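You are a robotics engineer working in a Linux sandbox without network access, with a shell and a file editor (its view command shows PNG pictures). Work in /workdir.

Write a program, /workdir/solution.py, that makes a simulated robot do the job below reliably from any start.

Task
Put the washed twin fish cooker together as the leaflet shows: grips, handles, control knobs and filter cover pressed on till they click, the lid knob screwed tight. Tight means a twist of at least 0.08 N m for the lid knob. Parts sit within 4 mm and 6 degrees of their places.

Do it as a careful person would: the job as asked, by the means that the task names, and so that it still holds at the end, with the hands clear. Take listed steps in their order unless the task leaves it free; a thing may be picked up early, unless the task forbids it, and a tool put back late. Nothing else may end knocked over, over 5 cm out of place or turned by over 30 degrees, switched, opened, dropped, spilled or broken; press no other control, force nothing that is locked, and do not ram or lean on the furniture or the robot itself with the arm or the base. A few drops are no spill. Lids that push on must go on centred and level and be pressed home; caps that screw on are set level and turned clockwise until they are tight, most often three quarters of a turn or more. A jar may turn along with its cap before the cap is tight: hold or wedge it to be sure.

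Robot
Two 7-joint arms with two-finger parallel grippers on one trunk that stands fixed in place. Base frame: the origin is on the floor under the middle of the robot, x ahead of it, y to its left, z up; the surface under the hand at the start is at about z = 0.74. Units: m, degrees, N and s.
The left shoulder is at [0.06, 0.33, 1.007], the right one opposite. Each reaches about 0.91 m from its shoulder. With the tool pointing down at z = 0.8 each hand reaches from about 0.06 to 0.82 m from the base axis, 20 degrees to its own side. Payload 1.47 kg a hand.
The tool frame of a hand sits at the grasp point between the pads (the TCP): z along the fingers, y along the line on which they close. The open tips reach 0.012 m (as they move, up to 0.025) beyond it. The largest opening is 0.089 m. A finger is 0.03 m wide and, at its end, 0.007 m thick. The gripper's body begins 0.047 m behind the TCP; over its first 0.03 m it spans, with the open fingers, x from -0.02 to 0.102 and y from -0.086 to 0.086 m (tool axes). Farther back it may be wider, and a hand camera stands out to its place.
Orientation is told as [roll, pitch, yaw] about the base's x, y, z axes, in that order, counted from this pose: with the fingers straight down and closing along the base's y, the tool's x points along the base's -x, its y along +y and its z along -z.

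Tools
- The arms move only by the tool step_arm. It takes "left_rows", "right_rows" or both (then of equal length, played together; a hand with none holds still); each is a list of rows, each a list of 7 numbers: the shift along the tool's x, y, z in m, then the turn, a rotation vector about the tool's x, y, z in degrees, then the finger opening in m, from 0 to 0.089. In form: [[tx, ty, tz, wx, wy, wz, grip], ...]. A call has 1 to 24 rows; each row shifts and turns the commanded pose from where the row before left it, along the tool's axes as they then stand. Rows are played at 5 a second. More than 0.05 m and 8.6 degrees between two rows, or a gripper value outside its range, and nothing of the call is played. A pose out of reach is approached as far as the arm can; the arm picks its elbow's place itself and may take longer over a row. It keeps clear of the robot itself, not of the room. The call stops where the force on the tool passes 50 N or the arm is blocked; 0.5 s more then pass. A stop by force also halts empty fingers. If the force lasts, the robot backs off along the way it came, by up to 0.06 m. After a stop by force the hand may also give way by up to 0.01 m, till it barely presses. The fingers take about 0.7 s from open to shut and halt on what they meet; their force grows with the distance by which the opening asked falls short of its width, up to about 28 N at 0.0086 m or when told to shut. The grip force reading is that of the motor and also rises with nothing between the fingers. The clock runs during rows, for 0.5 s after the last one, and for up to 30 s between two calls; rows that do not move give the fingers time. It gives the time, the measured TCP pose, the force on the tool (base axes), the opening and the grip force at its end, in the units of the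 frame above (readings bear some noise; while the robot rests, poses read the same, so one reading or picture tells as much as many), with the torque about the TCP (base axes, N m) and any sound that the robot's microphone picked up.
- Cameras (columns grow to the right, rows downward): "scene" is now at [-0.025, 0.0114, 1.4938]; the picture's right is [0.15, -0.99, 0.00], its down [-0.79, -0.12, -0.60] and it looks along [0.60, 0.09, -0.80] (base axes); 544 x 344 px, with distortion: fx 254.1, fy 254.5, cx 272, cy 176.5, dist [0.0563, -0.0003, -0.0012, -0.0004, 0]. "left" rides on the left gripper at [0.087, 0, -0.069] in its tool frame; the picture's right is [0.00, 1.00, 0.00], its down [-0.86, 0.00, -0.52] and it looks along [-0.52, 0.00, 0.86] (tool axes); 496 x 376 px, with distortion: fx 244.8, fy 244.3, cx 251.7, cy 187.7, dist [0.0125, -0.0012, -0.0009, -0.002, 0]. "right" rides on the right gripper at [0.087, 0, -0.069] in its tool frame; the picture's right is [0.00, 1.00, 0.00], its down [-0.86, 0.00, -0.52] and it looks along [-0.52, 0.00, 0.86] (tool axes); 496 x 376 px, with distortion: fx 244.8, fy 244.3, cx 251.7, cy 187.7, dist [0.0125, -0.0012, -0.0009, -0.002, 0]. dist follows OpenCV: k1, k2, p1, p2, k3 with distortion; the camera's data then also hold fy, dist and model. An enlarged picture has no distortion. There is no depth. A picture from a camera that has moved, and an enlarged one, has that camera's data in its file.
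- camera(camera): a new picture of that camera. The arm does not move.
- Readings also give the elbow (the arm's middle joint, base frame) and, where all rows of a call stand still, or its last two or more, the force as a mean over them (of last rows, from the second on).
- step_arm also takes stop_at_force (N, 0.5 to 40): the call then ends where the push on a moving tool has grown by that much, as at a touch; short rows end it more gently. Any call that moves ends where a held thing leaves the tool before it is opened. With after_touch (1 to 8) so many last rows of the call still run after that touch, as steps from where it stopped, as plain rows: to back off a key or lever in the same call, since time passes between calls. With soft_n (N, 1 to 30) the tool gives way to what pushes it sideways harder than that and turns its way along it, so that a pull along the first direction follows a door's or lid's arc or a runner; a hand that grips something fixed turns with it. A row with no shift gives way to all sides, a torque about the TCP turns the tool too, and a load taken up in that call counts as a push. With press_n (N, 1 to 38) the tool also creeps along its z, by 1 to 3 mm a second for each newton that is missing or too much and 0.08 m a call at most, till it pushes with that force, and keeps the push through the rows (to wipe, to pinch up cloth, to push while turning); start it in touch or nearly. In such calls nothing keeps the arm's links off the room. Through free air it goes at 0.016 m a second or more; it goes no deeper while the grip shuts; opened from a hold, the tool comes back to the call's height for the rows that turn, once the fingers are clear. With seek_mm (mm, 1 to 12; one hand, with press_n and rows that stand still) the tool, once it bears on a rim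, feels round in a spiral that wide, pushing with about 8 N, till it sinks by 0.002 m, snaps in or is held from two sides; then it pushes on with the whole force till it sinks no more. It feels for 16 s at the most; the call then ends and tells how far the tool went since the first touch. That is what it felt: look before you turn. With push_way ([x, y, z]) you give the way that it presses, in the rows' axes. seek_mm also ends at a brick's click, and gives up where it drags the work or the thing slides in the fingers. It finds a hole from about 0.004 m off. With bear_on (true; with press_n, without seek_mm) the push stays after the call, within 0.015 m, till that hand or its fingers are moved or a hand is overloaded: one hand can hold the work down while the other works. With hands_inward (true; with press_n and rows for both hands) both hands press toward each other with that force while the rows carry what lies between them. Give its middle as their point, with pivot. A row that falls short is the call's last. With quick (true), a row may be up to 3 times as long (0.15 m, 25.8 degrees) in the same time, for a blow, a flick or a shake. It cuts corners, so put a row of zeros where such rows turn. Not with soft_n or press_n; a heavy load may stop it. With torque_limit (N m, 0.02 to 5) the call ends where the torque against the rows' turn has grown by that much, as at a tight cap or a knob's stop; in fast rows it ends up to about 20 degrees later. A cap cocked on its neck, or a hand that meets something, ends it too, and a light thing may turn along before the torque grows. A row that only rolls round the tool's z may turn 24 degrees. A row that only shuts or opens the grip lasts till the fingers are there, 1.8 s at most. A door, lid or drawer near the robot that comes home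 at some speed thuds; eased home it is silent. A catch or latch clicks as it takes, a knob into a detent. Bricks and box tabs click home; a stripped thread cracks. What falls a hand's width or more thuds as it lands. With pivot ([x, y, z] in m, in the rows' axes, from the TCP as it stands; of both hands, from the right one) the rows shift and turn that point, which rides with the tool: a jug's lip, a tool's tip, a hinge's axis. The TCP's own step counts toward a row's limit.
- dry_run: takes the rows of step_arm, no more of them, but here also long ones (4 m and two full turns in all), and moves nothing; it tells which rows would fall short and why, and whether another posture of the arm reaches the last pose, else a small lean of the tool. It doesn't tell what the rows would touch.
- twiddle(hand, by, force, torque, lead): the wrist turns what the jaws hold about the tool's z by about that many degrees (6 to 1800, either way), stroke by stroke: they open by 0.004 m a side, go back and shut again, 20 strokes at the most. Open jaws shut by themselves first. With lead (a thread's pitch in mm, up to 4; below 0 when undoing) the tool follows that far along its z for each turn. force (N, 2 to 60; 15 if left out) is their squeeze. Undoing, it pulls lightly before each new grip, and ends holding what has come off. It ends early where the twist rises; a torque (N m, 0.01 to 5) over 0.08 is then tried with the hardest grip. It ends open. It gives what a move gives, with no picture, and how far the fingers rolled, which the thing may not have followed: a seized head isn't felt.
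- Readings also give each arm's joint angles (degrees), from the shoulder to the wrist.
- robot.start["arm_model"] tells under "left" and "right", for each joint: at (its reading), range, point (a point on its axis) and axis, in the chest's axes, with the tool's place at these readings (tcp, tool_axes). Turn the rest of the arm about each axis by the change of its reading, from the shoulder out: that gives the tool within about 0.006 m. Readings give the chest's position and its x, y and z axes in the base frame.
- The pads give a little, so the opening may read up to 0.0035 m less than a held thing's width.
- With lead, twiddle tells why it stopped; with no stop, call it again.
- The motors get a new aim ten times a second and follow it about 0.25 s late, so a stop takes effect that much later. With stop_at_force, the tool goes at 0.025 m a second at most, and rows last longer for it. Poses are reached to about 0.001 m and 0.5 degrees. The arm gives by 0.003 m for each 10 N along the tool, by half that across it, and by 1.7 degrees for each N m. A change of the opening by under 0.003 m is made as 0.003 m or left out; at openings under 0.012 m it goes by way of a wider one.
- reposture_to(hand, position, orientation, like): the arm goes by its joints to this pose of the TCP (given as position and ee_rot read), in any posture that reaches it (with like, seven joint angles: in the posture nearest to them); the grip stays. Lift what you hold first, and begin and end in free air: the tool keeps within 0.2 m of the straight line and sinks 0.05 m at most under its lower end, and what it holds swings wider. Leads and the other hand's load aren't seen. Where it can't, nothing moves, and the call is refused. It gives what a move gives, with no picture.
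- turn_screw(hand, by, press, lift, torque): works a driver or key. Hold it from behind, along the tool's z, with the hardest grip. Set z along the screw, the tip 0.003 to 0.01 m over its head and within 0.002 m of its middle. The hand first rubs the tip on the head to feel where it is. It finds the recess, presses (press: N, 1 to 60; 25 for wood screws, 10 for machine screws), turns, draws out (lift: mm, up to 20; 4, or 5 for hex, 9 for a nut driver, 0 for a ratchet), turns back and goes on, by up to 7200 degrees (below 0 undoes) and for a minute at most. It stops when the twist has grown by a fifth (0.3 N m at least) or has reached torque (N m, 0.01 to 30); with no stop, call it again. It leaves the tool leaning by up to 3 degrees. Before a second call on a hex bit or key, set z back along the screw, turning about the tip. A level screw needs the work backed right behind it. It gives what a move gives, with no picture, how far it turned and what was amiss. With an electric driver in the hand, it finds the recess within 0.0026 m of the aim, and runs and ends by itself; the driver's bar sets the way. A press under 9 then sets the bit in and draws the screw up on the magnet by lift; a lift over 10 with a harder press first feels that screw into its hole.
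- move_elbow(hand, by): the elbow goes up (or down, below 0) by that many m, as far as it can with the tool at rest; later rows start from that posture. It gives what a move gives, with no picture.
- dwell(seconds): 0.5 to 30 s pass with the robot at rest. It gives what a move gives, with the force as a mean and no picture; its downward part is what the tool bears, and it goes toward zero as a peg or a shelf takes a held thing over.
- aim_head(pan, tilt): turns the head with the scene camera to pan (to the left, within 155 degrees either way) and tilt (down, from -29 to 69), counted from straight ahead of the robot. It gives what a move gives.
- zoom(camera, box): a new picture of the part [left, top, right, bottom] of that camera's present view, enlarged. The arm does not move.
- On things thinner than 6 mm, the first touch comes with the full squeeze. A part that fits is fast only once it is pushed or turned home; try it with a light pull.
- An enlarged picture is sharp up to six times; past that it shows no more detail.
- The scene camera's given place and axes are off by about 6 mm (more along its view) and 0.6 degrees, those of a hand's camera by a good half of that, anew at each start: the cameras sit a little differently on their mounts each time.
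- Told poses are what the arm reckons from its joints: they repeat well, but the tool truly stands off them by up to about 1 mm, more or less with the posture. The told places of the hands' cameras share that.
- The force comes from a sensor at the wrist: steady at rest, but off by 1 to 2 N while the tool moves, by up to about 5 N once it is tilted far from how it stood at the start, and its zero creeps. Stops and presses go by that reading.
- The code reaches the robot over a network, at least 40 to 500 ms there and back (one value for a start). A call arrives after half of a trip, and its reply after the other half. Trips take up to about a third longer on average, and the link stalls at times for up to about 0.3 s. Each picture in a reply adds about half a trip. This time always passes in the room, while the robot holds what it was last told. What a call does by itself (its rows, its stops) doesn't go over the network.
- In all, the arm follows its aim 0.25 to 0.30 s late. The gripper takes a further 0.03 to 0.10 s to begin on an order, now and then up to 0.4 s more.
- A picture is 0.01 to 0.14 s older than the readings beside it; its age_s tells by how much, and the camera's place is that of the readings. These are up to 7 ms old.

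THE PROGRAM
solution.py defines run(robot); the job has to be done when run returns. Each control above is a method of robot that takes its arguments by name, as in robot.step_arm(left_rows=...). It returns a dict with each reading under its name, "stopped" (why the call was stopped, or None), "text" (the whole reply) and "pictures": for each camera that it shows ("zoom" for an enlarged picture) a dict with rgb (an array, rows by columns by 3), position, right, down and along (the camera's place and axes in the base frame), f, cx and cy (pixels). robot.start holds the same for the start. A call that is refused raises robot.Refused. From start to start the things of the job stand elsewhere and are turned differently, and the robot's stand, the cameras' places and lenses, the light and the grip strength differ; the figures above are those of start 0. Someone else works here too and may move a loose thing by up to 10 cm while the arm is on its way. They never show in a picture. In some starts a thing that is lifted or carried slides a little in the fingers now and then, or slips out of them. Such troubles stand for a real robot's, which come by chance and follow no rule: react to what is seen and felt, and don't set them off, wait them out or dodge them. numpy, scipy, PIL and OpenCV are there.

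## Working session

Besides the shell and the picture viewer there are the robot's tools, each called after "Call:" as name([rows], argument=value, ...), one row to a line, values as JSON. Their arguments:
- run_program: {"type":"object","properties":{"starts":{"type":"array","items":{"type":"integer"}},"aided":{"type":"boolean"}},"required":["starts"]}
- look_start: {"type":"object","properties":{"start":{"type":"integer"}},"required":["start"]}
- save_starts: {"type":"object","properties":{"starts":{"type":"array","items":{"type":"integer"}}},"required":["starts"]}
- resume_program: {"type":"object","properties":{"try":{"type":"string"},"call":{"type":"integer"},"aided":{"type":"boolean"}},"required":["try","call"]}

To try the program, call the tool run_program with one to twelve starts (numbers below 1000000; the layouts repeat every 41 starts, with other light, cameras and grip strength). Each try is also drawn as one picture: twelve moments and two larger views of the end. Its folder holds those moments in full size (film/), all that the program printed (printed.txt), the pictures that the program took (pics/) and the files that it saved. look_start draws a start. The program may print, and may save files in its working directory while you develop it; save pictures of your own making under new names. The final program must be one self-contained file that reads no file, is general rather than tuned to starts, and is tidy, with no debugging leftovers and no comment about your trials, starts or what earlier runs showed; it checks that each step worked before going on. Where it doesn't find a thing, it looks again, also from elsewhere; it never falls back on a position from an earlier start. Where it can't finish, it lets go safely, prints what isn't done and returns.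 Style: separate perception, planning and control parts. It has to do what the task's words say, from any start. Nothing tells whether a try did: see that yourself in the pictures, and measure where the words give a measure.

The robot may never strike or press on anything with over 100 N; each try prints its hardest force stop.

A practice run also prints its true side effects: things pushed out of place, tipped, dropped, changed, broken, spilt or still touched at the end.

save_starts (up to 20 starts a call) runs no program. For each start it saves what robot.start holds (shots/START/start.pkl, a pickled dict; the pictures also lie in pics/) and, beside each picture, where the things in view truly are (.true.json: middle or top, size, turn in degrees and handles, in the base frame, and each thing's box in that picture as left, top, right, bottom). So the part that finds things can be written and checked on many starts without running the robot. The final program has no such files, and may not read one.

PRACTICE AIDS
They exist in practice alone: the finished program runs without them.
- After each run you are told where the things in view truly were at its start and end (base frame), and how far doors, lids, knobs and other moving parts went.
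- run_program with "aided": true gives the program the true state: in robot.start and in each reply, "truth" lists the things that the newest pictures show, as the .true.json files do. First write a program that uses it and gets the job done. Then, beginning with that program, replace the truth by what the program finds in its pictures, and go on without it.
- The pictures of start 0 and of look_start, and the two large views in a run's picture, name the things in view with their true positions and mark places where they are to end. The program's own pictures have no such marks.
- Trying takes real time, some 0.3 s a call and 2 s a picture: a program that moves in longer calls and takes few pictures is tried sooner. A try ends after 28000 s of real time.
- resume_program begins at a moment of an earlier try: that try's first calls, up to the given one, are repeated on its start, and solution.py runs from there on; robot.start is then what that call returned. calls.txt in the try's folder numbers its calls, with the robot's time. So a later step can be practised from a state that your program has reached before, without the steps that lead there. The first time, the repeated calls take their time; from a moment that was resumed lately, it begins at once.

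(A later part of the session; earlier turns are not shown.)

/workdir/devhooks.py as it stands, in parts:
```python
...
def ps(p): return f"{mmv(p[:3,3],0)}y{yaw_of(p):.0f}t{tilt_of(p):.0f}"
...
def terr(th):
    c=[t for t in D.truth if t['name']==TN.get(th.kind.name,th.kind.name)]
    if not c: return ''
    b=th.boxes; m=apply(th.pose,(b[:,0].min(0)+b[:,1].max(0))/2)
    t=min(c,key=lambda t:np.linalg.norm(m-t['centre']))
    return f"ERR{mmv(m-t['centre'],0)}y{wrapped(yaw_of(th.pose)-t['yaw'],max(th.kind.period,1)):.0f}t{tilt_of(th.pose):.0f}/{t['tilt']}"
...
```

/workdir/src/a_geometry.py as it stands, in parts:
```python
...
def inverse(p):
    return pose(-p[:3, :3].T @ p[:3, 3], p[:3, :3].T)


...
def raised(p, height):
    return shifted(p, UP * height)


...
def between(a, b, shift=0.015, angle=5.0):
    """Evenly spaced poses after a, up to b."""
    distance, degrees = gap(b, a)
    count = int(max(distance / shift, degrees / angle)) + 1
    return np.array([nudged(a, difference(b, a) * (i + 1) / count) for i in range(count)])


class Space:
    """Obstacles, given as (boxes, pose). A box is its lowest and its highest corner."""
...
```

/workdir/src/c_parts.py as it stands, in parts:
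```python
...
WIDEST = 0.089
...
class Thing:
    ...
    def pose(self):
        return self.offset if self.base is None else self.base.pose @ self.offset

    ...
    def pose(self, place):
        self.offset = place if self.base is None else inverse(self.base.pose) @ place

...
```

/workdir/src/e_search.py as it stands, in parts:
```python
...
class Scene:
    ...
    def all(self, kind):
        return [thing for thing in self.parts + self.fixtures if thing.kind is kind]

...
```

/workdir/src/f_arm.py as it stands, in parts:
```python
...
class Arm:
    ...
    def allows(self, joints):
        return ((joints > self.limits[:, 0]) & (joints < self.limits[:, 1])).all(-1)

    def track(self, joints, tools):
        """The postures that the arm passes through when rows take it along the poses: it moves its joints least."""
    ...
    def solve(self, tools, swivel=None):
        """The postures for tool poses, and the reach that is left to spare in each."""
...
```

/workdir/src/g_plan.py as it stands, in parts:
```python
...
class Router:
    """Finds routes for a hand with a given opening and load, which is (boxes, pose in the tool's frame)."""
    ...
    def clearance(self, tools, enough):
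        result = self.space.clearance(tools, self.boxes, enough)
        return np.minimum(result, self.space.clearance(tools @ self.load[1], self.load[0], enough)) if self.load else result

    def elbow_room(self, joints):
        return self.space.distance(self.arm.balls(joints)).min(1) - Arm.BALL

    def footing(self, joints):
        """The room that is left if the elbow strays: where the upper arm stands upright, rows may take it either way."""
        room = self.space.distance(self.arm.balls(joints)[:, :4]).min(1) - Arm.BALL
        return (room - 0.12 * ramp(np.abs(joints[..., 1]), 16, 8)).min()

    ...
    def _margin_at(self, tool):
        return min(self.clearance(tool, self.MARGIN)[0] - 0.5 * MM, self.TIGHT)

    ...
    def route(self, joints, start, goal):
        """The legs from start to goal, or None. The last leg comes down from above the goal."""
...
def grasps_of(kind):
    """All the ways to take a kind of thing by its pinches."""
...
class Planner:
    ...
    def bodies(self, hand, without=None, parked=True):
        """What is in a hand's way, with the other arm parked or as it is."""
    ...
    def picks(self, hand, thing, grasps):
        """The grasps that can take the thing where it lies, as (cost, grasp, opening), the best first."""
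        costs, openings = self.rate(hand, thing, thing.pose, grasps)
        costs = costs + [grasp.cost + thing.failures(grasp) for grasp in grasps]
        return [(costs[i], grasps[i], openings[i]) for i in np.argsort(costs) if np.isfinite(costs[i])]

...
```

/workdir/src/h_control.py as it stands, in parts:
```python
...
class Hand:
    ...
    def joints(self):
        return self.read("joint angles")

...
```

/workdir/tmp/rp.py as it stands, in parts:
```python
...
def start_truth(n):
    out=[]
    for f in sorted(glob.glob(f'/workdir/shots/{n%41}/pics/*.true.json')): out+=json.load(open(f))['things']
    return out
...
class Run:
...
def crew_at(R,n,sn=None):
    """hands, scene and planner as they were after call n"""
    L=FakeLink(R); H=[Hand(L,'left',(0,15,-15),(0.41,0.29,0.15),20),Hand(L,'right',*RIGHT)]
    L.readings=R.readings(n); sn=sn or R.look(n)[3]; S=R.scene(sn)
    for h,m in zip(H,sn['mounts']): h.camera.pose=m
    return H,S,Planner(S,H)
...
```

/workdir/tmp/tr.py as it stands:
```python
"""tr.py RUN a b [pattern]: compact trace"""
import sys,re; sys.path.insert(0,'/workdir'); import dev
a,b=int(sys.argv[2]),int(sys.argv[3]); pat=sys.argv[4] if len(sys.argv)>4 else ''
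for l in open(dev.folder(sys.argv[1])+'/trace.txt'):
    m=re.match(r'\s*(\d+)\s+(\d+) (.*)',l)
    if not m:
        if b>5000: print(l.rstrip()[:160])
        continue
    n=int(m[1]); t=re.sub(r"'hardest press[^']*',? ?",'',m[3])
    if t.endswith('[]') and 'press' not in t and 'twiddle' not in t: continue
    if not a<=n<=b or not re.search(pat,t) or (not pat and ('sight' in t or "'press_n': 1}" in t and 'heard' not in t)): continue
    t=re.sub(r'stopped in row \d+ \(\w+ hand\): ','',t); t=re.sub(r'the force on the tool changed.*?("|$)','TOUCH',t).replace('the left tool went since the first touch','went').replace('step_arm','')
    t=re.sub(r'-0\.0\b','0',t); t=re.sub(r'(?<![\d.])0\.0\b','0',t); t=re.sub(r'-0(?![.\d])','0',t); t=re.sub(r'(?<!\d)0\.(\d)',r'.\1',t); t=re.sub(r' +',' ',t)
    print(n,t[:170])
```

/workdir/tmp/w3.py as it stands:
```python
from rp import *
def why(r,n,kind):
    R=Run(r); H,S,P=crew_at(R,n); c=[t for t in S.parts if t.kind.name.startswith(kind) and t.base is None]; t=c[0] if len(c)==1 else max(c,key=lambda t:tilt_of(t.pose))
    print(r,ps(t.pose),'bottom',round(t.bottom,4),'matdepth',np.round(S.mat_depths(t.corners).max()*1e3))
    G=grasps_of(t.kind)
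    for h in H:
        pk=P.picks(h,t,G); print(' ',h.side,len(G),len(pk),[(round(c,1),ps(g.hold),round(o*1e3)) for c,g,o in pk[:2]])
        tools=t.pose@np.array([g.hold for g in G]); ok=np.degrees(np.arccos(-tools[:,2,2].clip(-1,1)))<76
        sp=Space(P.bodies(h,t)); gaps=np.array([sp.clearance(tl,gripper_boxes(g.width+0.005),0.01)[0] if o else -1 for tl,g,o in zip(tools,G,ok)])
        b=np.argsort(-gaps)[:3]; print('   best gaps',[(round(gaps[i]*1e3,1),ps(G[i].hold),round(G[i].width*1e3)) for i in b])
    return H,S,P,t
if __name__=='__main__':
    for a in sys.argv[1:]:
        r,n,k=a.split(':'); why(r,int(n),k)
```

```bash
cd /workdir; cat src/f_arm.py
```

```text
# ======================================================================================
# Planning: postures, routes and grasps
# ======================================================================================


class Setback(Exception):
    """Something did not go as planned."""


def signed_angle(a, b, axis):
    return np.degrees(np.arctan2(dot(np.cross(a, b), axis), dot(a, b)))[..., 0]


class Arm:
    """The kinematics of one arm, taken from the robot's own description.

    The swivels are how far its elbow may be swung to the left from straight up, the best first.
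    """

    BALL = 0.057

    def __init__(self, start, side, swivels):
        self.swivels = swivels
        description = start["arm_model"][side]
        chest = pose(start["chest position"], np.array(start["chest axes"]).T)
        self.limits = np.array(description["range"], float) + (8, -8)
        self.limits[3] += (-8, 0)
        points = apply(chest, description["point"])
        axes = unit(np.array(description["axis"]) @ chest[:3, :3].T)
        undo = np.eye(4)
        for i, reading in enumerate(description["at"]):
            points[i], axes[i] = apply(undo, points[i]), undo[:3, :3] @ axes[i]
            undo = about(points[i], turn(axes[i], -reading)) @ undo
        self.points, self.axes, self.shoulder = points, axes, points[0]
        self.twists = np.zeros((7, 4, 4))
        self.twists[:, :3, :3], self.twists[:, :3, 3] = np.cross(np.eye(3), axes[:, None]), np.cross(points, axes)
        self.stretched = undo @ chest @ pose(description["tcp"], np.array(description["tool_axes"]).T)
        self.sense = np.sign(axes[:, 1] + axes[:, 2])
        self.upper, self.fore = (points[3] - points[0])[::2], (points[4] - points[3])[::2]
        self.hand = (self.stretched[:3, 3] - points[4])[::2]
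        inward = -np.sign(self.shoulder[1])
        halts = [self.facing_out(self.shoulder + (ahead, inward * aside, 0.12), 25)
                 for ahead, aside in ((0.42, 0.1), (0.38, 0.28), (0.55, 0.2))]
        self.vias = [np.array([0, 0, 0, 100, 0, 70, 0]), *self.solve(halts)[0]]

    def links(self, joints):
        """How each link is moved from the stretched posture, for rows of joint angles."""
        angles = np.radians(np.atleast_2d(joints))[..., None, None]
        moves = np.eye(4) + np.sin(angles) * self.twists + (1 - np.cos(angles)) * (self.twists @ self.twists)
        for i in range(1, 7):
            moves[:, i] = moves[:, i - 1] @ moves[:, i]
        return moves

    def tools(self, joints):
        return self.links(joints)[:, 6] @ self.stretched

    def balls(self, joints):
        """The middles of balls that cover the elbow, the forearm and the wrist."""
        elbow, wrist, across = self.points[3], self.points[4], self.axes[3]
        marks = [(3, elbow + share * (wrist - elbow) + side * width * across)
                 for share, width in ((0, 0.08), (0, 0), (0.25, 0.04), (0.5, 0.01)) for side in (-1, 1)]
        marks += [(4, wrist + side * 0.05 * across - back * UP) for side in (-1, 1) for back in (0, 0.08)]
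        marks += [(5, self.points[6] - 0.07 * UP)]
        moves = self.links(joints)
        return np.stack([moves[:, link, :3] @ np.r_[point, 1] for link, point in marks], 1)

    def bodies(self, joints, opening):
        """Boxes along the arm and its gripper, as (boxes, pose)."""
        balls = self.balls(joints)[0]
        balls = np.vstack([balls, np.linspace(self.shoulder, balls[:2].mean(0), 4, endpoint=False)])
        return [(np.stack([balls - 0.05, balls + 0.05], 1), np.eye(4)), (gripper_boxes(opening), self.tools(joints)[0])]

    def allows(self, joints):
        return ((joints > self.limits[:, 0]) & (joints < self.limits[:, 1])).all(-1)

    def track(self, joints, tools):
        """The postures that the arm passes through when rows take it along the poses: it moves its joints least."""
        result = []
        for goal in tools:
            for _ in range(2):
                moves = self.links(joints)[0]
                tool = moves[6] @ self.stretched
                axes = (moves[:, :3, :3] @ self.axes[..., None])[..., 0]
                points = (moves[:, :3, :3] @ self.points[..., None])[..., 0] + moves[:, :3, 3]
                jacobian = np.c_[np.cross(axes, tool[:3, 3] - points), axes].T
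                step = jacobian.T @ np.linalg.solve(jacobian @ jacobian.T + 1e-5 * np.eye(6), difference(goal, tool))
                joints = joints + np.degrees(step)
            result.append(joints)
        return np.array(result)

    def solve(self, tools, swivel=None):
        """The postures for tool poses, and the reach that is left to spare in each."""
        swivel = np.radians(self.swivels[0] if swivel is None else swivel)
        tools = np.reshape(tools, (-1, 4, 4))
        forward = tools[:, :3, 2]
        heel = tools[:, :3, 3] - self.hand[1] * forward
        upper, fore = np.linalg.norm(self.upper), np.linalg.norm(self.fore)
        pitch_axis = unit(np.cross(heel - self.shoulder, forward))
        for _ in range(8):
            wrists = heel - self.hand[0] * np.cross(pitch_axis, forward)
            span = np.linalg.norm(wrists - self.shoulder, axis=1, keepdims=True)
            line = (wrists - self.shoulder) / span
            level = unit(np.cross(UP, line))
            lift = np.cos(swivel) * np.cross(line, level) + np.sin(swivel) * level
            hinge = np.cross(lift, line)
            cosine = np.clip((upper ** 2 + span ** 2 - fore ** 2) / (2 * upper * span), -1, 1)
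            elbows = self.shoulder + upper * (cosine * line + np.sqrt(1 - cosine ** 2) * lift)
            upper_axis = self._roll_axis(unit(elbows - self.shoulder), hinge, self.upper)
            fore_axis = self._roll_axis(unit(wrists - elbows), hinge, self.fore)
            pitch_axis = unit(np.cross(fore_axis, forward) + 0.15 * pitch_axis)
        shoulder_axis = unit(np.cross(UP, upper_axis) + 1e-6 * hinge)
        shoulder_axis *= np.sign(dot(shoulder_axis, hinge))
        joints = np.stack([signed_angle(np.array([0, 1.0, 0]), shoulder_axis, UP),
                           signed_angle(UP, upper_axis, shoulder_axis),
                           signed_angle(shoulder_axis, hinge, upper_axis),
                           signed_angle(upper_axis, fore_axis, hinge),
                           signed_angle(hinge, pitch_axis, fore_axis),
                           signed_angle(fore_axis, forward, pitch_axis),
                           signed_angle(pitch_axis, -tools[:, :3, 1], forward)], 1)
        return joints * self.sense, upper + fore - span[:, 0]

    @staticmethod
    def _roll_axis(direction, hinge, link):
        """The roll axis of a link whose far joint is set off to the side."""
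        side, length = unit(link)
        return length * direction - side * np.cross(hinge, direction)

    def facing_out(self, position, lean=0.0, spin=0.0):
        """The tool leaning outward at a position. Without spin its camera is on the far side."""
        rotation = turn(UP, heading(position - self.shoulder)) @ turn((0, 1, 0), -lean) @ turn(UP, 180 - spin)
        return pose(position, rotation) @ DOWN

    def arc(self, start, goal, count=0):
        """Poses round the shoulder from start to goal, with the wrist turned the way that its range allows."""
        ends = []
        for tool in (start, goal):
            out = tool[:3, 3] - self.shoulder
            relative = inverse(self.facing_out(tool[:3, 3])) @ tool
            spin = heading((relative[0, 0] + relative[1, 1], relative[1, 0] - relative[0, 1]))
            tilt = Rotation.from_matrix(turn(UP, -spin) @ relative[:3, :3]).as_rotvec()
            ends.append(np.r_[heading(out), spin, np.hypot(*out[:2]), out[2], tilt])
        change = np.abs(ends[1] - ends[0])
        count = count or int(max(change[0] / 2, change[1] / 6, change[2:4].max() / 0.02, change[4:].max() / 0.1)) + 1
        return np.array([self.facing_out(self.shoulder + turn(UP, azimuth) @ (radius, 0, height), 0, spin)
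                         @ nudged(np.eye(4), np.r_[0, 0, 0, tilt])
                         for azimuth, spin, radius, height, *tilt in np.linspace(*ends, count + 1)[1:]])

    def within_reach(self, tools, pivot, spare):
        """The poses kept off the shoulder, and leant outward about a point in the tool's frame as far as needed."""
        tools = np.reshape(tools, (-1, 4, 4)).copy()
        out = (tools[:, :3, 3] - self.shoulder) * (1, 1, 0)
        nearest = np.interp(tools[:, 2, 3] - self.shoulder[2], (-0.13, 0.0), (0.15, 0.30))
        tools[:, :3, 3] += unit(out) * np.maximum(nearest - np.linalg.norm(out, axis=1), 0)[:, None]
        leans = np.arange(0, 61, 4.0)
        for i in np.flatnonzero(self.solve(tools)[1] < spare):
            def leant(angle):
                return about(apply(tools[i], pivot), turn(np.cross(out[i], UP), angle)) @ tools[i]
            slacks = np.maximum.accumulate(self.solve([leant(angle) for angle in leans])[1])
            tools[i] = leant(np.interp(spare, slacks, leans))
        return tools
```

```bash
cd /workdir; export OMP_NUM_THREADS=1 OPENBLAS_NUM_THREADS=1; cat > tmp/c1.py <<'EOF'
from w3 import *
r,n,k=sys.argv[1].split(':'); n=int(n)
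H,S,P,t=why(r,n,k)
for f in S.fixtures: print(f.kind.name, ps(f.pose))
h=H[1]
pk=P.picks(h,t,grasps_of(t.kind))
for c,g,o in pk[:6]:
    start=t.pose@g.hold; hover=start@pose((0,0,-P.HOVER))
    R0=Router(h.arm,Space(P.bodies(h)),min(g.width+0.022,WIDEST))
    legs=R0.route(h.arm.solve(h.home)[0][0],h.home,hover)
    print(round(c,2),ps(start),'legs',legs and [l.swing for l in legs])
    if legs:
        j=h.arm.track(legs[-1].joints[-1],between(hover,start))[-1]
        R1=Router(h.arm,Space(P.bodies(h,t)),g.width,(t.boxes,inverse(g.hold)))
        print('  j',np.round(j),'elbow',R1.elbow_room(j),'foot',R1.footing(j[None]))
        for dz in (0.01,0.03,0.06,0.1):
            tl=between(start,raised(start,dz)); J=h.arm.track(j,tl)
            print('   up',dz,np.round(J[-1]),round(R1.elbow_room(J).min()*1e3,1),round(R1.footing(J)*1e3,1),round(R1.clearance(tl,0.02).min()*1e3,1),round(R1._margin_at(start)*1e3,1), h.arm.allows(J).all())
EOF
python tmp/c1.py 039_start176:247:guard
```

```text
039_start176 (565 -424 748)y127t0 bottom 0.7479 matdepth 115.0
  left 734 0 []
   best gaps [(np.float64(3.5), '(6 -0 75)y-90t168', 9), (np.float64(3.5), '(6 -0 75)y90t168', 9), (np.float64(2.8), '(6 2 75)y-90t167', 9)]
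  right 734 12 [(np.float64(4.8), '(6 2 75)y-90t167', 17), (np.float64(4.8), '(6 2 75)y90t167', 17)]
   best gaps [(np.float64(3.5), '(6 -0 75)y-90t168', 9), (np.float64(3.5), '(6 -0 75)y90t168', 9), (np.float64(2.8), '(6 2 75)y-90t167', 9)]
table (645 156 708)y-0t0
wall (645 156 708)y-0t0
heater stand (535 457 748)y-88t0
wide mat (469 577 740)y2t0
wide mat (465 -276 740)y1t0
narrow mat (740 -271 740)y0t0
leaflet (901 -177 869)y-90t60
4.79 (560 -421 823)y37t167 legs [False, True, False]
  j [-126.  -30.  117.  128.   41.   31.  -74.] elbow [0.0948585] foot 0.1161070930727057
   up 0.01 [-124.  -29.  115.  128.   40.   33.  -73.] 95.9 117.3 -11.2 -1.7 True
   up 0.03 [-120.  -27.  110.  128.   36.   35.  -71.] 95.9 117.3 -29.0 -1.7 True
   up 0.06 [-115.  -25.  103.  127.   32.   39.  -68.] 96.1 117.6 -25.2 -1.7 True
   up 0.1 [-107.  -23.   94.  125.   27.   44.  -65.] 96.4 117.9 -29.8 -1.7 True
4.79 (560 -421 823)y-143t167 legs [False, True, False]
  j [-126.  -30.  117.  128.   41.   31.  106.] elbow [0.09488013] foot 0.1160931244670044
   up 0.01 [-124.  -29.  115.  128.   40.   33.  107.] 95.9 117.3 -11.2 -1.7 True
   up 0.03 [-120.  -27.  110.  128.   36.   35.  109.] 95.9 117.3 -29.0 -1.7 True
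   up 0.06 [-115.  -25.  103.  127.   32.   39.  112.] 96.2 117.6 -25.2 -1.7 True
   up 0.1 [-107.  -23.   94.  125.   27.   44.  115.] 96.4 117.9 -29.8 -1.7 True
4.81 (564 -418 823)y37t167 legs [False, True, False]
  j [-125.  -36.  116.  122.   31.   40.  -64.] elbow [0.10373426] foot 0.11162938940427095
   up 0.01 [-124.  -35.  114.  121.   30.   42.  -64.] 104.4 112.3 -11.2 -1.7 True
   up 0.03 [-122.  -34.  111.  121.   28.   44.  -63.] 104.4 112.3 -29.0 -1.7 True
   up 0.06 [-118.  -31.  107.  120.   25.   48.  -61.] 104.5 112.5 -25.2 -1.7 True
   up 0.1 [-114.  -29.  101.  117.   21.   53.  -60.] 104.7 112.6 -29.8 -1.7 True
4.81 (564 -418 823)y-143t167 legs [False, True, False]
  j [-125.  -36.  116.  122.   31.   40.  116.] elbow [0.1037628] foot 0.11162092894530107
   up 0.01 [-124.  -35.  114.  121.   30.   42.  116.] 104.4 112.3 -11.2 -1.7 True
   up 0.03 [-122.  -34.  111.  121.   28.   44.  117.] 104.4 112.3 -29.0 -1.7 True
   up 0.06 [-118.  -31.  107.  120.   25.   48.  119.] 104.6 112.5 -25.2 -1.7 True
   up 0.1 [-114.  -29.  101.  117.   21.   53.  120.] 104.7 112.6 -29.8 -1.7 True
4.85 (562 -419 823)y37t168 legs [False, True, False]
  j [-125.  -33.  116.  125.   36.   36.  -69.] elbow [0.09887724] foot 0.11343057649258603
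   up 0.01 [-124.  -32.  114.  125.   35.   37.  -68.] 99.7 114.4 -11.2 -1.7 True
   up 0.03 [-121.  -31.  110.  125.   32.   40.  -67.] 99.7 114.4 -29.0 -1.7 True
   up 0.06 [-116.  -29.  104.  123.   28.   43.  -65.] 99.9 114.6 -25.2 -1.7 True
   up 0.1 [-111.  -26.   97.  121.   24.   49.  -63.] 100.1 114.8 -29.8 -1.7 True
4.85 (562 -419 823)y-143t168 legs [False, True, False]
  j [-125.  -33.  116.  125.   36.   36.  111.] elbow [0.0989027] foot 0.11341956069025227
   up 0.01 [-124.  -32.  114.  125.   35.   37.  112.] 99.7 114.4 -11.2 -1.7 True
   up 0.03 [-121.  -31.  110.  124.   32.   40.  113.] 99.7 114.4 -29.0 -1.7 True
   up 0.06 [-116.  -29.  105.  123.   29.   43.  115.] 99.9 114.6 -25.2 -1.7 True
   up 0.1 [-111.  -26.   97.  121.   24.   49.  117.] 100.2 114.8 -29.8 -1.7 True
```

```bash
cd /workdir; export OMP_NUM_THREADS=1 OPENBLAS_NUM_THREADS=1; cat > tmp/c2.py <<'EOF'
from w3 import *
r,n,k=sys.argv[1].split(':'); n=int(n)
R=Run(r); H,S,P=crew_at(R,n); t=[t for t in S.parts if t.kind.name.startswith(k)][0]
for o in S.parts+S.fixtures:
    if o is t: continue
    sp=Space([(o.boxes,o.pose)])
    c=[round(sp.clearance(raised(t.pose,dz),t.boxes,0.03)[0]*1e3,1) for dz in (0,0.01,0.03,0.1)]
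    print(o.kind.name,ps(o.pose),c if min(c)<29 else '', terr(o,start_truth(R.start)) if o in S.parts and o.base is None else '')
EOF
python tmp/c2.py 039_start176:247:guard; python tmp/tr.py 039_start176 0 45 | cut -c1-200 | head -70
```

```text
housing (579 156 740)y-85t0  ERR(0.7 -0.1 0.5)y0.1t0/0
pot (579 155 768)y-85t0  
heater (623 164 772)y-85t0  
lid (525 -165 748)y1t0  ERR(-0.2 -0.1 -0.8)y0.1t0/0
basket (327 -144 748)y1t0  ERR(0.2 0.0 0.3)y0.4t0/0
basket (547 -406 748)y128t0 [np.float64(-1.2), np.float64(-11.2), np.float64(-29.0), np.float64(7.1)] ERR(229.2 -12.1 -0.2)y127.4t0/0
handle (768 -114 748)y0t0  ERR(0.8 -0.1 -0.5)y0.1t0/0
handle (714 -114 748)y0t0  ERR(0.7 -0.1 -0.5)y0.1t0/0
filter cover (741 -379 748)y0t0  
side grip (571 15 830)y-85t0  
side grip (546 294 830)y-85t0  
drip cup (661 21 804)y-85t0  
charcoal filter (741 -301 748)y-0t0  ERR(0.6 -0.7 0.2)y-0.0t0/0
grease filter (741 -230 748)y-180t0  ERR(0.6 -0.2 0.7)y0.0t0/0
red knob (708 209 900)y-85t0  
white knob (714 131 900)y-83t0  
lid knob (768 -448 748)y2t0  
table (645 156 708)y-0t0 [np.float64(10.0), np.float64(20.0), np.float64(30.0), np.float64(30.0)] 
wall (645 156 708)y-0t0  
heater stand (535 457 748)y-88t0  
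wide mat (469 577 740)y2t0  
wide mat (465 -276 740)y1t0 [np.float64(0.2), np.float64(10.2), np.float64(30.0), np.float64(30.0)] 
narrow mat (740 -271 740)y0t0 [np.float64(3.8), np.float64(9.9), np.float64(29.9), np.float64(30.0)] 
leaflet (901 -177 869)y-90t60  
29  table .82 (645 154 709)y0t0
45  measure housing .48 (578 156 739)y-85t0 (.5 .6 1.1)[.1 0 .1] ERR(0 0 0)y0t0/0
45  measure pot .83 (534 768 748)y103t0 (-.2 .2 1.5)[.2 0 0] ERR(0 -1 0)y0t0/0
45  measure heater .61 (535 455 748)y-88t0 (-.6 -.3 .8)[0 .3 0] ERR(-2 -2 0)y0t0/0
45  measure lid .75 (524 -165 748)y1t0 (0 .2 1.0)[.4 0 0] ERR(-1 0 -1)y0t0/0
45  measure guard .55 (566 -425 748)y127t0 (1.1 -.2 -.2)[.5 -.1 0] ERR(1 -2 0)y0t0/0
45  measure basket .57 (326 -144 748)y1t0 (0 -.4 1.1)[-.3 .1 .2] ERR(0 0 0)y0t0/0
45  measure basket .21 (544 -402 748)y129t0 (-2.5 -2.0 10.9)[-.2 1.5 .8] ERR(226 -9 0)y128t0/0
45  measure handle .83 (767 -115 748)y0t0 (.1 .4 .9)[0 1.5 0] ERR(0 -1 0)y0t0/0
45  measure handle .80 (713 -114 748)y0t0 (.9 .4 1.4)[-.6 -1.6 0] ERR(0 -1 0)y0t0/0
45  measure filter cover .75 (740 -379 748)y0t0 (.1 .2 .7)[-.5 .4 -.1] 
45  measure side grip .83 (381 478 748)y-2t0 (0 -.2 -.2)[-.9 -1.9 .2] ERR(1 -2 0)y0t0/0
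45  measure side grip .79 (353 353 748)y135t0 (-.4 .2 -.4)[.7 .5 .1] ERR(0 -1 0)y1t0/0
45  measure drip cup .51 (342 559 748)y86t0 (1.8 .5 3.2)[.9 -5.9 -.2] ERR(0 -2 0)y0t0/0
45  measure charcoal filter .83 (740 -301 748)y0t0 (.5 0 -.9)[-.2 .9 -.1] ERR(0 -1 0)y0t0/0
45  measure grease filter .56 (740 -231 748)y180t0 (.5 -.4 -3.1)[-9.1 -.4 -.2] ERR(0 -1 0)y0t0/0
45  measure red knob .75 (314 740 748)y11t0 (.9 -.9 3.5)[-1.5 -1.6 2.4] ERR(1 -2 0)y1t0/0
45  measure white knob .61 (351 647 748)y-71t0 (.9 -1.1 2.7)[-3.5 -2.2 3.6] ERR(1 -2 0)y3t0/0
45  measure lid knob .71 (767 -448 748)y2t0 (-.3 2.2 -.1)[6.3 2.4 .3] 
45  measure housing .49 (579 156 740)y-85t0 (-.1 0 .4)[0 0 0] ERR(1 0 0)y0t0/0
45  measure pot .86 (534 769 748)y103t0 (.1 0 .3)[.1 0 0] ERR(0 0 0)y0t0/0
45  measure heater .62 (535 456 748)y-88t0 (-.4 -.5 .3)[.1 0 0] ERR(-1 -1 0)y0t0/0
45  measure lid .76 (525 -165 748)y1t0 (0 .4 .2)[0 0 0] ERR(0 0 -1)y0t0/0
45  measure guard .53 (566 -424 748)y127t0 (.7 0 0)[-.1 -.1 0] ERR(1 -1 0)y0t0/0
45  measure basket .57 (327 -143 748)y1t0 (.1 -.2 -.2)[0 0 0] ERR(0 0 0)y0t0/0
45  measure basket .21 (547 -405 748)y129t0 (2.3 -2.3 -.2)[0 0 -.5] ERR(229 -11 0)y128t0/0
45  measure handle .84 (767 -114 748)y0t0 (-.2 .1 .3)[0 0 0] ERR(0 0 0)y0t0/0
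45  measure handle .81 (714 -113 748)y0t0 (-.1 .2 .2)[0 0 0] ERR(1 0 0)y0t0/0
45  measure filter cover .76 (740 -378 748)y0t0 (-.2 .3 .1)[0 0 0] 
45  measure side grip .83 (380 480 748)y-2t0 (0 -.3 -.1)[0 0 0] ERR(0 0 0)y0t0/0
45  measure side grip .80 (353 354 748)y135t0 (-.1 -.1 0)[0 0 0] ERR(0 0 0)y1t0/0
45  measure drip cup .51 (342 561 748)y86t0 (-.1 -.3 -.3)[0 0 -.1] ERR(0 0 0)y0t0/0
45  measure charcoal filter .83 (740 -300 748)y0t0 (-.2 .2 .2)[0 0 -.2] ERR(0 0 0)y0t0/0
45  measure grease filter .60 (741 -230 748)y180t0 (0 .1 -.3)[0 0 -.1] ERR(1 0 0)y0t0/0
45  measure red knob .76 (313 742 748)y11t0 (.4 0 .1)[0 0 -.5] ERR(0 0 0)y1t0/0
45  measure white knob .63 (351 649 748)y-72t0 (.1 -.1 .2)[0 0 -.3] ERR(1 0 0)y2t0/0
45  measure lid knob .73 (767 -447 748)y2t0 (-.2 .1 .1)[0 0 .5] 
45  table .88 (645 156 708)y0t0
45  mount left (-4.8 .2 3.7)[.2 .2 .2]
45  mount right (2.4 1.5 -2.3)[.2 .2 .1]
45 STEP 0 drip cup real 415s
45  plan left FINAL hold (0 0 45)y0t180 tilt 0 open 65/43 to (661 21 803)y-85t0 3.2s
```

```bash
cd /workdir; cat src/e_search.py
```

```text
class Chart:
    """Views laid onto level planes over a patch of the room and averaged, for matching outlines seen from above."""

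    def __init__(self, views, low, high, cell):
        self.views, self.low, self.cell = views, np.array(low, float), cell
        self.shape = tuple(fft.next_fast_len(int(n)) for n in (np.array(high) - low) / cell)
        self.features = [self._features(view) for view in views]
        self.spectra = {}

    def _features(self, view):
        """For each pixel the doubled heading of its edge and its colour classes, times its weight, and the weight."""
        cell = self.cell * view.f / (view.eye[2] - MAT_TOP)
        image = cv2.GaussianBlur(view.smooth, (0, 0), max(0.3 * cell - 0.5, 0.1))
        slopes = np.stack([cv2.Sobel(image, -1, *order) for order in ((1, 0), (0, 1))], -1) / 8
        energy = (slopes ** 2).sum(-1)
        level = unit(view.gradient(np.indices(view.size).T[:, :, None], slopes)[..., :2]) @ (1, 1j)
        edges = (level ** 2 * energy).mean(2) / (energy.mean(2) + max(0.7, 4 * np.median(energy)))
        weight = np.zeros(view.size[::-1], np.float32)
        weight[3:-3, 3:-3] = 1
        for boxes, place in view.blockers:
            for pixels, depths in zip(*view.project(apply(place, corners(boxes)))):
                if depths.min() > 0.01:
                    cv2.fillConvexPoly(weight, cv2.convexHull(pixels.astype(np.int32)), 0)
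        rays = unit(np.dstack([np.indices(view.size).T - view.centre, np.full_like(weight, view.f)]))
        weight = cv2.erode(weight, np.ones((7, 7))) * np.maximum(-rays @ view.pose[2, :3], 0) ** 3
        layers = np.dstack([2.5 * edges.real, 2.5 * edges.imag, colour_classes(view.rgb, view.white), np.ones_like(weight)])
        return cv2.GaussianBlur((layers * weight[..., None]).astype(np.float32), (0, 0), 0.8 * cell)

    def level(self, z):
        """The mean features on the plane at that height: edges first, then the colour classes."""
        total = 0
        for view, features in zip(self.views, self.features):
            to_room = np.array([[0, self.cell, self.low[0]], [self.cell, 0, self.low[1]], [0, 0, z]])
            to_room[:, 2] -= view.eye
            warp = view.pinhole @ view.pose[:3, :3].T @ to_room
            total = total + cv2.warpPerspective(features, warp, self.shape[::-1], flags=cv2.INTER_LINEAR | cv2.WARP_INVERSE_MAP)
        mean = total[..., :-1] / (total[..., -1:] + 0.1)
        return [mean[..., 0] + 1j * mean[..., 1], *mean[..., 2:].transpose(2, 0, 1)]

    def matches(self, kind, rest, floor):
        """Matches (score, pose) for a kind of thing that lies in a given way at a given height, the best first."""
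        points, weights, layers = template(kind.shape, rest)
        heights = MAT_TOP + np.round((points[:, 2] + floor - MAT_TOP) / (8 * MM)) * 8 * MM
        radius = np.linalg.norm(points[:, :2], axis=1).max()
        span = kind.yaws or (0, kind.period if abs(rest[2, 2]) > 0.99 else 360)
        yaws = np.arange(*span, min(np.degrees(1.7 * self.cell / radius), 12))
        best, best_yaw = np.full(self.shape, -np.inf), np.zeros(self.shape)
        for yaw in yaws:
            spin = np.exp(1j * np.radians(yaw))
            cells = points[:, :2] @ (1, 1j) * spin / self.cell
            cells = np.round([cells.real, cells.imag]).astype(int) % np.array(self.shape)[:, None]
            spectrum = 0
            for z, layer in set(zip(heights, layers)):
                chosen = (heights == z) & (layers == layer)
                stamp = np.zeros(self.shape, np.complex64)
                np.add.at(stamp, tuple(cells[:, chosen]), weights[chosen] * (1 if layer else spin ** 2))
                if (z, layer) not in self.spectra:
                    self.spectra[z, layer] = fft.fft2(self.level(z)[layer])
                spectrum = spectrum + self.spectra[z, layer] * fft.fft2(stamp).conj()
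            score = fft.ifft2(spectrum).real
            best_yaw[score > best], best = yaw, np.maximum(best, score)
        peaks = np.argwhere(best == cv2.dilate(best, np.ones((7, 7))))
        peaks = peaks[np.argsort(-best[tuple(peaks.T)])[:60]]
        return [(best[tuple(peak)], flat(*(self.low + peak * self.cell), floor, best_yaw[tuple(peak)]) @ rest) for peak in peaks]


def resting(kind, roll, pitch=0):
    """The pose of a thing that lies turned about its x and y axes, with its lowest point at height 0."""
    rotation = tumbled(roll, pitch)
    return pose(-UP * (corners(kind.shape.boxes) @ rotation[2]).min(), rotation)


def template(shape, rest):
    """The edge points and spots that show from above, their weights and their layers in a chart."""
    points, weights = [], []
    for eye in itertools.product((-0.08, 0.08), (-0.08, 0.08), (0.6,)):
        rows, local = showing_edges(shape, apply(inverse(rest), eye))[:2]
        points.append(apply(rest, local))
        weights.append(-((rows[:, 3:6] @ rest[:2, :3].T @ (1, 1j)) ** 2))
    points, weights = np.vstack(points), np.concatenate(weights)
    bands = np.round(points[:, 2] / 0.015).astype(int)
    keep = np.bincount(bands - bands.min(), np.abs(weights))[bands - bands.min()] > 0.015 * np.abs(weights).sum()
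    points, weights = points[keep], weights[keep] / np.abs(weights[keep]).sum()
    spots = np.full(len(shape.spots), 0.5 / max(len(shape.spots), 1))
    return (np.vstack([points, apply(rest, shape.spots)]), np.r_[weights, spots],
            np.r_[np.zeros(len(points), int), 1 + shape.colours])


def best_views(thing, views, count):
    """The views that show the thing largest, one for each place of a camera."""
    def size(view):
        return view.shows(thing.corners).mean() * view.f / np.linalg.norm(thing.middle - view.eye)
    chosen = []
    for view in sorted(views, key=size, reverse=True):
        if len(chosen) < count and size(view) > 0 and all(np.linalg.norm(view.eye - v.eye) > 0.01 for v in chosen):
            chosen.append(view)
    return chosen


def in_sight(thing, views):
    """1 if a thing lies within the views, less if too much of it is outside for a match to mean much."""
    return ramp(np.any([view.shows(thing.corners) for view in views], 0).mean(), 0.3, 0.8)


def turn_to_pointer(knob, views, things):
    """Turns a knob's pose to the line on its top."""
    angles = np.arange(0, 360, 2)
    sines, cosines = np.sin(np.radians(angles)), np.cos(np.radians(angles))
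    local = np.array([np.c_[r * sines, -r * cosines, np.full(len(angles), 17.2)] for r in range(5, 12)])
    points, total = apply(knob.pose, local * MM), np.zeros(len(angles))
    for view in views:
        colours = view.sample(view.smooth, view.project(points)[0])
        sides = [np.roll(colours, steps, 1) - colours for steps in (-11, 11)]
        ridge = np.sqrt(np.maximum(sides[0] * sides[1], 0)).mean(2)
        shown = view.shows(points.reshape(-1, 3), [thing for thing in things if thing is not knob])
        total += np.median(ridge * shown.reshape(ridge.shape), 0)
    total = sum(np.roll(total, steps) for steps in range(-3, 4))
    line = Thing(POINTER, knob.pose @ flat(0, 0, 0, angles[total.argmax()]))
    guesses = [(place, doubt(1, 0.1, 0.1, 12), (1.5, 1, 1, 0.7), 0 if place is line.pose else 0.1)
               for place in (line.pose, *beside(line.pose, 2 * MM))]
    fit_best(line, guesses, views, [])
    knob.pose = knob.pose @ flat(0, 0, 0, yaw_of(inverse(knob.pose) @ line.pose))


def mark_evidence(mark, views, things):
    """Above 0 if the views show the mark, below 0 if they should and don't, 0 if none of them faces it."""
    fit({mark: doubt(0.7, 0.7, 1, 2)}, views, things, (2, 1.5, 1))
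    total = 0.0
    for view in views:
        edges = Edges(mark, view, things)
        if len(edges.local) > 3:
            facing = ramp(edges.faces @ unit(apply(inverse(mark.pose), view.eye)), 0.15, 0.6)
            total += facing @ (edges.measure(MM)[3] - 0.3) / len(mark.kind.shape.rows)
    return total


class Scene:
    """What is known about the room: the parts, and the fixtures that are to be left alone."""

    SHOWS, LIKELY, SURE = 0.22, 0.3, 0.45

    def __init__(self):
        self.parts, self.fixtures = [], []

    def all(self, kind):
        return [thing for thing in self.parts + self.fixtures if thing.kind is kind]

    def space(self, without=None):
        return Space([(thing.boxes, thing.pose) for thing in self.parts + self.fixtures if not thing.borne_by([without])])

    def firm_space(self, without=None):
        """The things that a falling one can't push aside."""
        firm = self.fixtures + [part for part in self.parts if part.stack[0].kind is HOUSING]
        return Space([(thing.boxes, thing.pose) for thing in firm if not thing.borne_by([without])])

    def sinkage(self, thing, place):
        """How far a thing would sink from that place till it bears on something, up to 10 mm."""
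        room = self.space(thing).clearance([raised(place, -drop * MM) for drop in range(11)], thing.boxes, 0.01)
        return min(np.cumprod(room[1:] > min(room[0], 0) - 0.2 * MM).sum() * MM, max(thing.lowest(place) - TABLE_TOP, 0))

    def stability(self, thing, place):
        """1 if a thing can lie in that place, 0 if it floats or is sunk.

        It is less than 1 if it leans with nothing to prop it, or would have had to push something aside.
        """
        level = thing.grounded(thing.kind.at_rest(place), thing.lowest(place))
        room, room_if_level = self.space(thing).clearance([place, level], thing.boxes, 0.01)
        if room < -9 * MM:
            return 0.8 * (self.firm_space(thing).clearance(place, thing.boxes, 0.01)[0] > -9 * MM)
        propped = gap(place, level)[1] < 2 or room_if_level < room - MM
        return (self.sinkage(thing, place) < 6.5 * MM) * (1 if propped else 0.55)

    def on_table(self, points, margin=0.0):
        table = self.all(TABLE)[0]
        return (np.abs(apply(inverse(table.pose), points)[..., :2]) < table.boxes[0, 1, :2] - margin).all(-1)

    def mat_depths(self, points):
        """How far inside the rim of a mat the points lie. Off the mats that is negative."""
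        depths = [(mat.boxes[0, 1, :2] - np.abs(apply(inverse(mat.pose), points)[..., :2])).min(-1)
                  for mat in self.all(WIDE_MAT) + self.all(NARROW_MAT)]
        return np.max(depths + [np.full(points.shape[:-1], -1.0)], 0)

    def vacant(self, thing):
        """Whether a thing that seems to be seen is over the table, and not where another is known to be."""
        peers = self.all(thing.kind) if thing.kind.fixed else self.parts
        bodies = [(other.hull if other.kind is thing.kind else other.boxes, other.pose)
                  for other in peers + self.all(LEAFLET) + self.all(STAND)]
        core = np.linspace((*thing.middle[:2], thing.bottom + 2 * MM), thing.middle, 4)
        return self.on_table(thing.middle) and not (bodies and Space(bodies).distance(core).min() < 0)

    def score(self, thing, support, views):
        """How well a thing matches the views. None can reach into the table."""
        possible = thing.kind.fixed or ramp(thing.bottom, TABLE_TOP - 0.012, TABLE_TOP - 0.005)
        return possible * support * (0.3 + 0.7 * colour_match(thing, views, self.parts))

    def sight(self, kind, chart, views):
        """The best match for a kind of thing that isn't known yet, and its score."""
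        best, size = (None, 0.0), np.ptp(kind.shape.boxes[..., :2])
        for angle, floor in itertools.product(kind.rests, kind.floors):
            guesses = (Thing(kind, place) for _, place in chart.matches(kind, resting(kind, angle), floor))
            for thing in itertools.islice(filter(self.vacant, guesses), 4 if size > 0.1 else 8):
                close = best_views(thing, views, 4)
                if kind.fixed:
                    support = fit({thing: doubt(15, 0.3, 0.05, 3)}, close, self.parts, (14, 12, 9, 6, 4, 3))
                else:
                    support = fit({thing: doubt(6, 6, np.degrees(0.008 / size), 8)}, close, self.parts, (8, *WIDE[:-1]))
                score = self.score(thing, support[thing], close) * (kind.fixed or in_sight(thing, close))
                if score > best[1] and self.vacant(thing):
                    best = thing, score
        return best

    def find(self, kinds, views, low, high, cell):
        """Looks in the views for those things of the kinds that aren't known yet."""
        chart = Chart([view for view in views if view.whole], low, high, cell)
        for kind in kinds:
            for _ in range(kind.count - len(self.all(kind))):
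                thing, score = self.sight(kind, chart, views)
                if score > (0.1 if kind.fixed else self.LIKELY):
                    (self.fixtures if kind.fixed else self.parts).append(thing)
                    if kind.stand:
                        self.fixtures.append(Thing(kind.stand, thing.pose))
                        self.fixtures[-1].attach(thing)

    def trace(self, kind, chart, views):
        """Like sight, for a thing that has fallen: it may lie on any face, or lean, on whatever stands there."""
        space, best = self.space(), (None, 0.0)
        tops = space.tops(chart.low + np.indices(chart.shape).T[::3, ::3] * chart.cell, 0, TABLE_TOP + 0.2)
        levels = np.unique(np.round((tops[(tops > TABLE_TOP - MM) & (tops < TABLE_TOP + 0.2)] - TABLE_TOP) / (8 * MM)))
        groups = [[(attitude, TABLE_TOP + level * 8 * MM) for level in levels]
                  for attitude in [(angle, 0) for angle in kind.rests] + list(kind.tumbles)]
        if kind in BULKY:
            sides = circle(1, count=4)[:2 if kind.period == 180 else 4].round()
            groups += [[(tuple(angle * side), MAT_TOP) for side in sides for angle in angles] for angles in ((8, 16), (25, 35))]
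        for group in groups:
            matches = [match for attitude, floor in group for match in chart.matches(kind, resting(kind, *attitude), floor)[:20]]
            places = np.array([place for _, place in sorted(matches, key=lambda match: -match[0])])
            borne = space.clearance(places, kind.shape.boxes, 0.02) < 0.011
            sunk = (self.firm_space() if kind in BULKY else space).clearance(places, kind.shape.boxes, MM) < -7 * MM
            guesses = []
            for place in places[borne & ~sunk]:
                if len(guesses) < 6 and not any(alike(place, guess.pose, 6 * MM, 20) for guess in guesses):
                    guesses += filter(self.vacant, [Thing(kind, place)])
            for thing in guesses:
                close = best_views(thing, views, 4)
                score = self.measure_fallen(thing, close) * in_sight(thing, close)
                if score > best[1]:
                    best = thing, score
        return best

    def measure_fallen(self, thing, views):
        """Refines the pose of a thing that may lean any way. Returns how well it matches the views."""
        free = doubt(5, 5, 10, 8)
        share = fit({thing: free}, views, self.parts, WIDE)[thing]
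        if share > self.SHOWS / 2:
            level = thing.kind.at_rest(thing.pose)
            guesses = [(place, doubt(3, 4, 0.1, 4), WIDE, 0) for place in (level, *beside(level, 3 * MM))]
            guesses += [(place, free, WIDE, 0.1) for place in leaning(thing.pose)] + [(thing.pose, free, NARROW, 0)]
            share = fit_best(thing, guesses, views, self.parts, functools.partial(self.stability, thing))
            share = self.orient(thing, views, share)
        borne = self.stability(thing, thing.pose) > 0
        score = borne * self.score(thing, share, views) * (1 - showing_through(thing, views, self.parts))
        if score > self.SHOWS:
            thing.pose = raised(thing.pose, -self.sinkage(thing, thing.pose))
            fit({thing: doubt(2, 0.1, 0.1, 0.1)}, views, self.parts, NARROW)
        return score

    def confirm(self, thing, views):
        """Refines the place of a thing whose height and attitude are known. Returns how well it matches the views."""
        fit({thing: doubt(3, 0.5, 1, 3)}, views, self.parts, WIDE)
        return self.score(thing, self.align(thing, views), views)

    def align(self, thing, views):
        """Slides a thing past like edges to the right ones. Returns the share of its edges that is then found."""
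        sliding = doubt(3, 0.1, 0.1, 2)
        guesses = [(place, sliding, NARROW, 0.02) for place in beside(thing.pose)]
        return self.orient(thing, views, fit_best(thing, guesses + [(thing.pose, sliding, NARROW, 0)], views, self.parts))

    def tell_twins(self, thing, views):
        """Of the poses in which a fallen thing has the same outline, takes the one that fits where its mark shows."""
        places, others = thing.kind.look_alikes(thing.pose), [part for part in self.parts if part is not thing]
        if len(places) > 1:
            scores = [mark_evidence(Thing(thing.kind.mark, place), views, others) + 0.02 * place[2, 2] for place in places]
            if max(scores) > scores[0] + 0.08:
                thing.pose = places[np.argmax(scores)]
                self.measure_fallen(thing, views)

    def let_fall(self, thing):
        """Supposes a thing that is no longer held to lie on what is below it."""
        top = self.space(thing).tops(thing.middle[None], 0, thing.bottom)[0]
        thing.pose = thing.kind.at_rest(thing.pose)
        thing.pose = raised(thing.pose, min(max(top, TABLE_TOP) - thing.bottom, 0))

    def lies(self, thing):
        """The ways in which a thing may lie where it is, on a mat, off it or on its rim: (pose, doubt, handicap)."""
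        level, middle = thing.kind.at_rest(thing.pose), thing.middle
        points = apply(level, corners(thing.boxes).reshape(-1, 3))
        depths = self.mat_depths(points[points[:, 2] < points[:, 2].min() + 4 * MM])
        result = [(thing.grounded(level, MAT_TOP), doubt(4, 0.2, 0.1, 6), 0.3 * (depths.max() < -5 * MM)),
                  (thing.grounded(level, TABLE_TOP), doubt(4, 0.2, 0.1, 6), 0.3 * (depths.max() > 5 * MM))]
        if depths.max() > -5 * MM and self.mat_depths(middle) < 5 * MM:
            inward = self.mat_depths(middle + MM * np.eye(3)) - self.mat_depths(middle)
            lean = min(np.degrees(np.arctan2(MAT_TOP - TABLE_TOP, -depths.min())), 30)
            result += [(thing.grounded(place, TABLE_TOP), doubt(4, 0.7, 0.4 * lean, 6), 0.06)
                       for place in (thing.pose, about(middle, turn(np.cross(inward, UP), lean)) @ level)]
        return result

    def measure(self, thing, views, reaches=WIDE):
        """Refines the pose of a loose thing. Returns how well it matches the views."""
        if thing.bottom > MAT_TOP + 0.015:
            return self.confirm(thing, views)
        free = doubt(4, 3, np.degrees(0.005 / np.ptp(thing.boxes[..., :2])), 6)
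        fit({thing: free}, views, self.parts, reaches)
        guesses = [(place, its_doubt, reaches, handicap) for place, its_doubt, handicap in self.lies(thing)]
        guesses.append((thing.pose, free, NARROW, 0.35))
        fit_best(thing, guesses, views, self.parts, lambda place: max(self.stability(thing, place), 0.5))
        return self.score(thing, self.align(thing, views), views)

    def orient(self, thing, views, share):
        """Turns a knob that shows its pointer the right way round. Returns the share of its edges that is then found."""
        if thing.kind.pointer and thing.pose[2, 2] > 0.5:
            turn_to_pointer(thing, views, self.parts)
            return fit({thing: doubt(1, 0.2, 0.1, 0.1)}, views, self.parts, NARROW)[thing]
        return share

    def calibrate(self, views):
        """Fits the cameras of the views, which are known to see their fingers right, along with the parts."""
        for reaches in (WIDE, NARROW):
            doubts = {view.camera: doubt_at_pads(view.camera.pose, np.eye(4), WIDEST, (0.4, 0.4, 0.4), (0.4, 0.4, 0.4))
                      for view in views}
            for part in self.parts:
                self.measure(part, best_views(part, views, 4), reaches)
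                if alike(part.pose, part.kind.at_rest(part.pose), MM, 0.5):
                    doubts[part] = doubt(4, 0.3, 0.1, 3)
            fit(doubts, views, self.parts, reaches)

    def find_table(self, views):
        """Lays the table along the far and the right border of the wood, if enough of that shows. Walls stand there."""
        chart, size = Chart(views, (0, -1), (1.4, 1.4), 6 * MM), np.ptp(TABLE.shape.boxes[0], axis=0)
        wood = chart.level(TABLE_TOP)[1 + WOOD] > 0.35
        xs, ys = (chart.low[i] + chart.cell * np.flatnonzero(wood.sum(1 - i) > 12) for i in (0, 1))
        if len(xs) * chart.cell < 0.85 * size[0] or len(ys) * chart.cell < 0.7 * size[1]:
            return False
        table = Thing(TABLE, flat(xs.max() - size[0] / 2, ys.min() + size[1] / 2, TABLE_TOP - size[2]))
        self.fixtures += [table, Thing(WALL, table.pose), Thing(UNSEEN, table.pose)]
        for fixture in self.fixtures[-2:]:
            fixture.attach(table)
        fit({table: doubt(10, 0.3, 0.05, 1)}, views, [], (14, 12, 9, 6, 4, 3))
        return True

    def survey_table(self, views):
        """Measures the table, and with it the walls, from near by."""
        table = self.all(TABLE)[0]
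        places = [table.pose, *beside(table.pose, 0.01), *beside(table.pose, 0.025, 8)]
        fit_best(table, [(place, doubt(25, 0.3, 0.05, 2), (20, 14, 10, 7, 5, 4, 3), 0) for place in places], views, self.parts)

    def refind(self, thing, views, radius, fallen=False):
        """Measures a thing, and looks around it in case that it has been moved. Returns how well it matches."""
        measure, search = (self.measure_fallen, self.trace) if fallen else (self.measure, self.sight)
        score, everything = measure(thing, best_views(thing, views, 4) if fallen else views), self.parts
        riders = [part for part in self.parts if part.borne_by([thing])]
        size = np.ptp(thing.boxes[..., :2])
        chart = Chart([view for view in views if view.whole], thing.middle[:2] - radius - size,
                      thing.middle[:2] + radius + size, 3 * MM if size + radius > 0.2 else 2 * MM)
        self.parts = [part for part in everything if part not in riders]
        rival, rival_score = search(merged(thing, riders) if len(riders) > 1 else thing.kind, chart, views)
        self.parts = everything
        if rival_score >= self.LIKELY:
            before = thing.pose
            twin = max(thing.kind.look_alikes(rival.pose), key=lambda place: place[:3, 2] @ before[:3, 2])
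            unlike = max(ramp(gap(twin, before)[0], 0.01, 0.03), fallen * ramp(abs(tilt_of(twin) - tilt_of(before)), 15, 45))
            if rival_score >= score + 0.1 * unlike:
                thing.pose = thing.kind.turned_like(twin, before)
                rival_score = rival_score if fallen else measure(thing, views)
                thing.pose, score = (thing.pose, rival_score) if rival_score >= score else (before, score)
        if fallen:
            self.tell_twins(thing, best_views(thing, views, 4))
        return score

    def gauge(self, thing, views, pushed=True):
        """Refines the pose of the cooker or of a part in it, which may have been pushed. Tells whether it shows."""
        before, height = thing.pose, (thing.base.pose @ thing.seat)[2, 3] if thing.base else TABLE_TOP
        place, play = flat(*before[:2, 3], height, yaw_of(before)), (0.1, 0.03)
        guesses = [(place, doubt(1, *play, 0.4), NARROW, 0)]
        if pushed:
            guesses += [(guess, doubt(4, *play, 2), WIDE, 0.08 if guess is place else 0.15) for guess in (place, *beside(place))]
        shows = bool(views) and fit_best(thing, guesses, views, self.parts) > self.SHOWS
        if not shows:
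            thing.pose = before
        elif thing.kind.pointer:
            turn_to_pointer(thing, views, self.parts)
        return shows

    def sits(self, thing, views, drop):
        """Whether a gauged part shows in its seat, and isn't caught on the way that it had to drop."""
        guesses = [(thing.pose, doubt(1, 0.1, 0.1, 0.4), NARROW, 0)]
        if drop:
            caught = [raised(thing.pose, drop), *leaning(raised(thing.pose, drop / 2), np.degrees(drop / 0.05))]
            guesses += [(place, doubt(3, 1, 3, 4), WIDE, 0.25) for place in caught]
        shows = fit_best(thing, guesses, views, self.parts) > self.SHOWS
        return shows and alike(thing.offset, thing.seat, 8 * MM, 8) and (thing.offset - thing.seat)[2, 3] < 3 * MM

    def gauge_load(self, hand, views):
        """Checks whether what a hand holds has slid or tipped between the pads. Returns its share found."""
        load, gripped = hand.load, hand.pose @ hand.gripped
        pads = apply(hand.pose, (0, 0, tip_reach(hand.width) - 0.008))

        def credit(place):
            slide = apply(place @ inverse(gripped), pads) - pads
            return (np.linalg.norm(slide[:2]) < 2.5 * MM) * np.interp(slide[2] / MM, (1, 1.5, 4, 4.5), (1, 0.8, 0.8, 0))

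        firm = doubt_at_pads(load.pose, hand.pose, hand.width, (0.1, 0.1, 0.1), (0.1, 0.1, 0.1))
        loose = doubt_at_pads(load.pose, hand.pose, hand.width, (1, 0.5, 2), (1, 4, 1))
        hinge = hand.pose[:3, 0 if load.kind is POT else 1]
        places = [raised(gripped, slide * MM) for slide in (3, 0, -4, -8)]
        places += [about(pads, turn(hinge, angle)) @ gripped for angle in (-5, 5)]
        guesses = [(gripped, firm, NARROW, 0), (load.pose, firm, NARROW, 0.1)] + [(place, loose, WIDE, 0.2) for place in places]
        share = fit_best(load, guesses, views, self.parts, credit)
        if load.kind.pointer and load.pose[2, 2] > 0.5:
            turn_to_pointer(load, views[-1:], self.parts)
        return share
```

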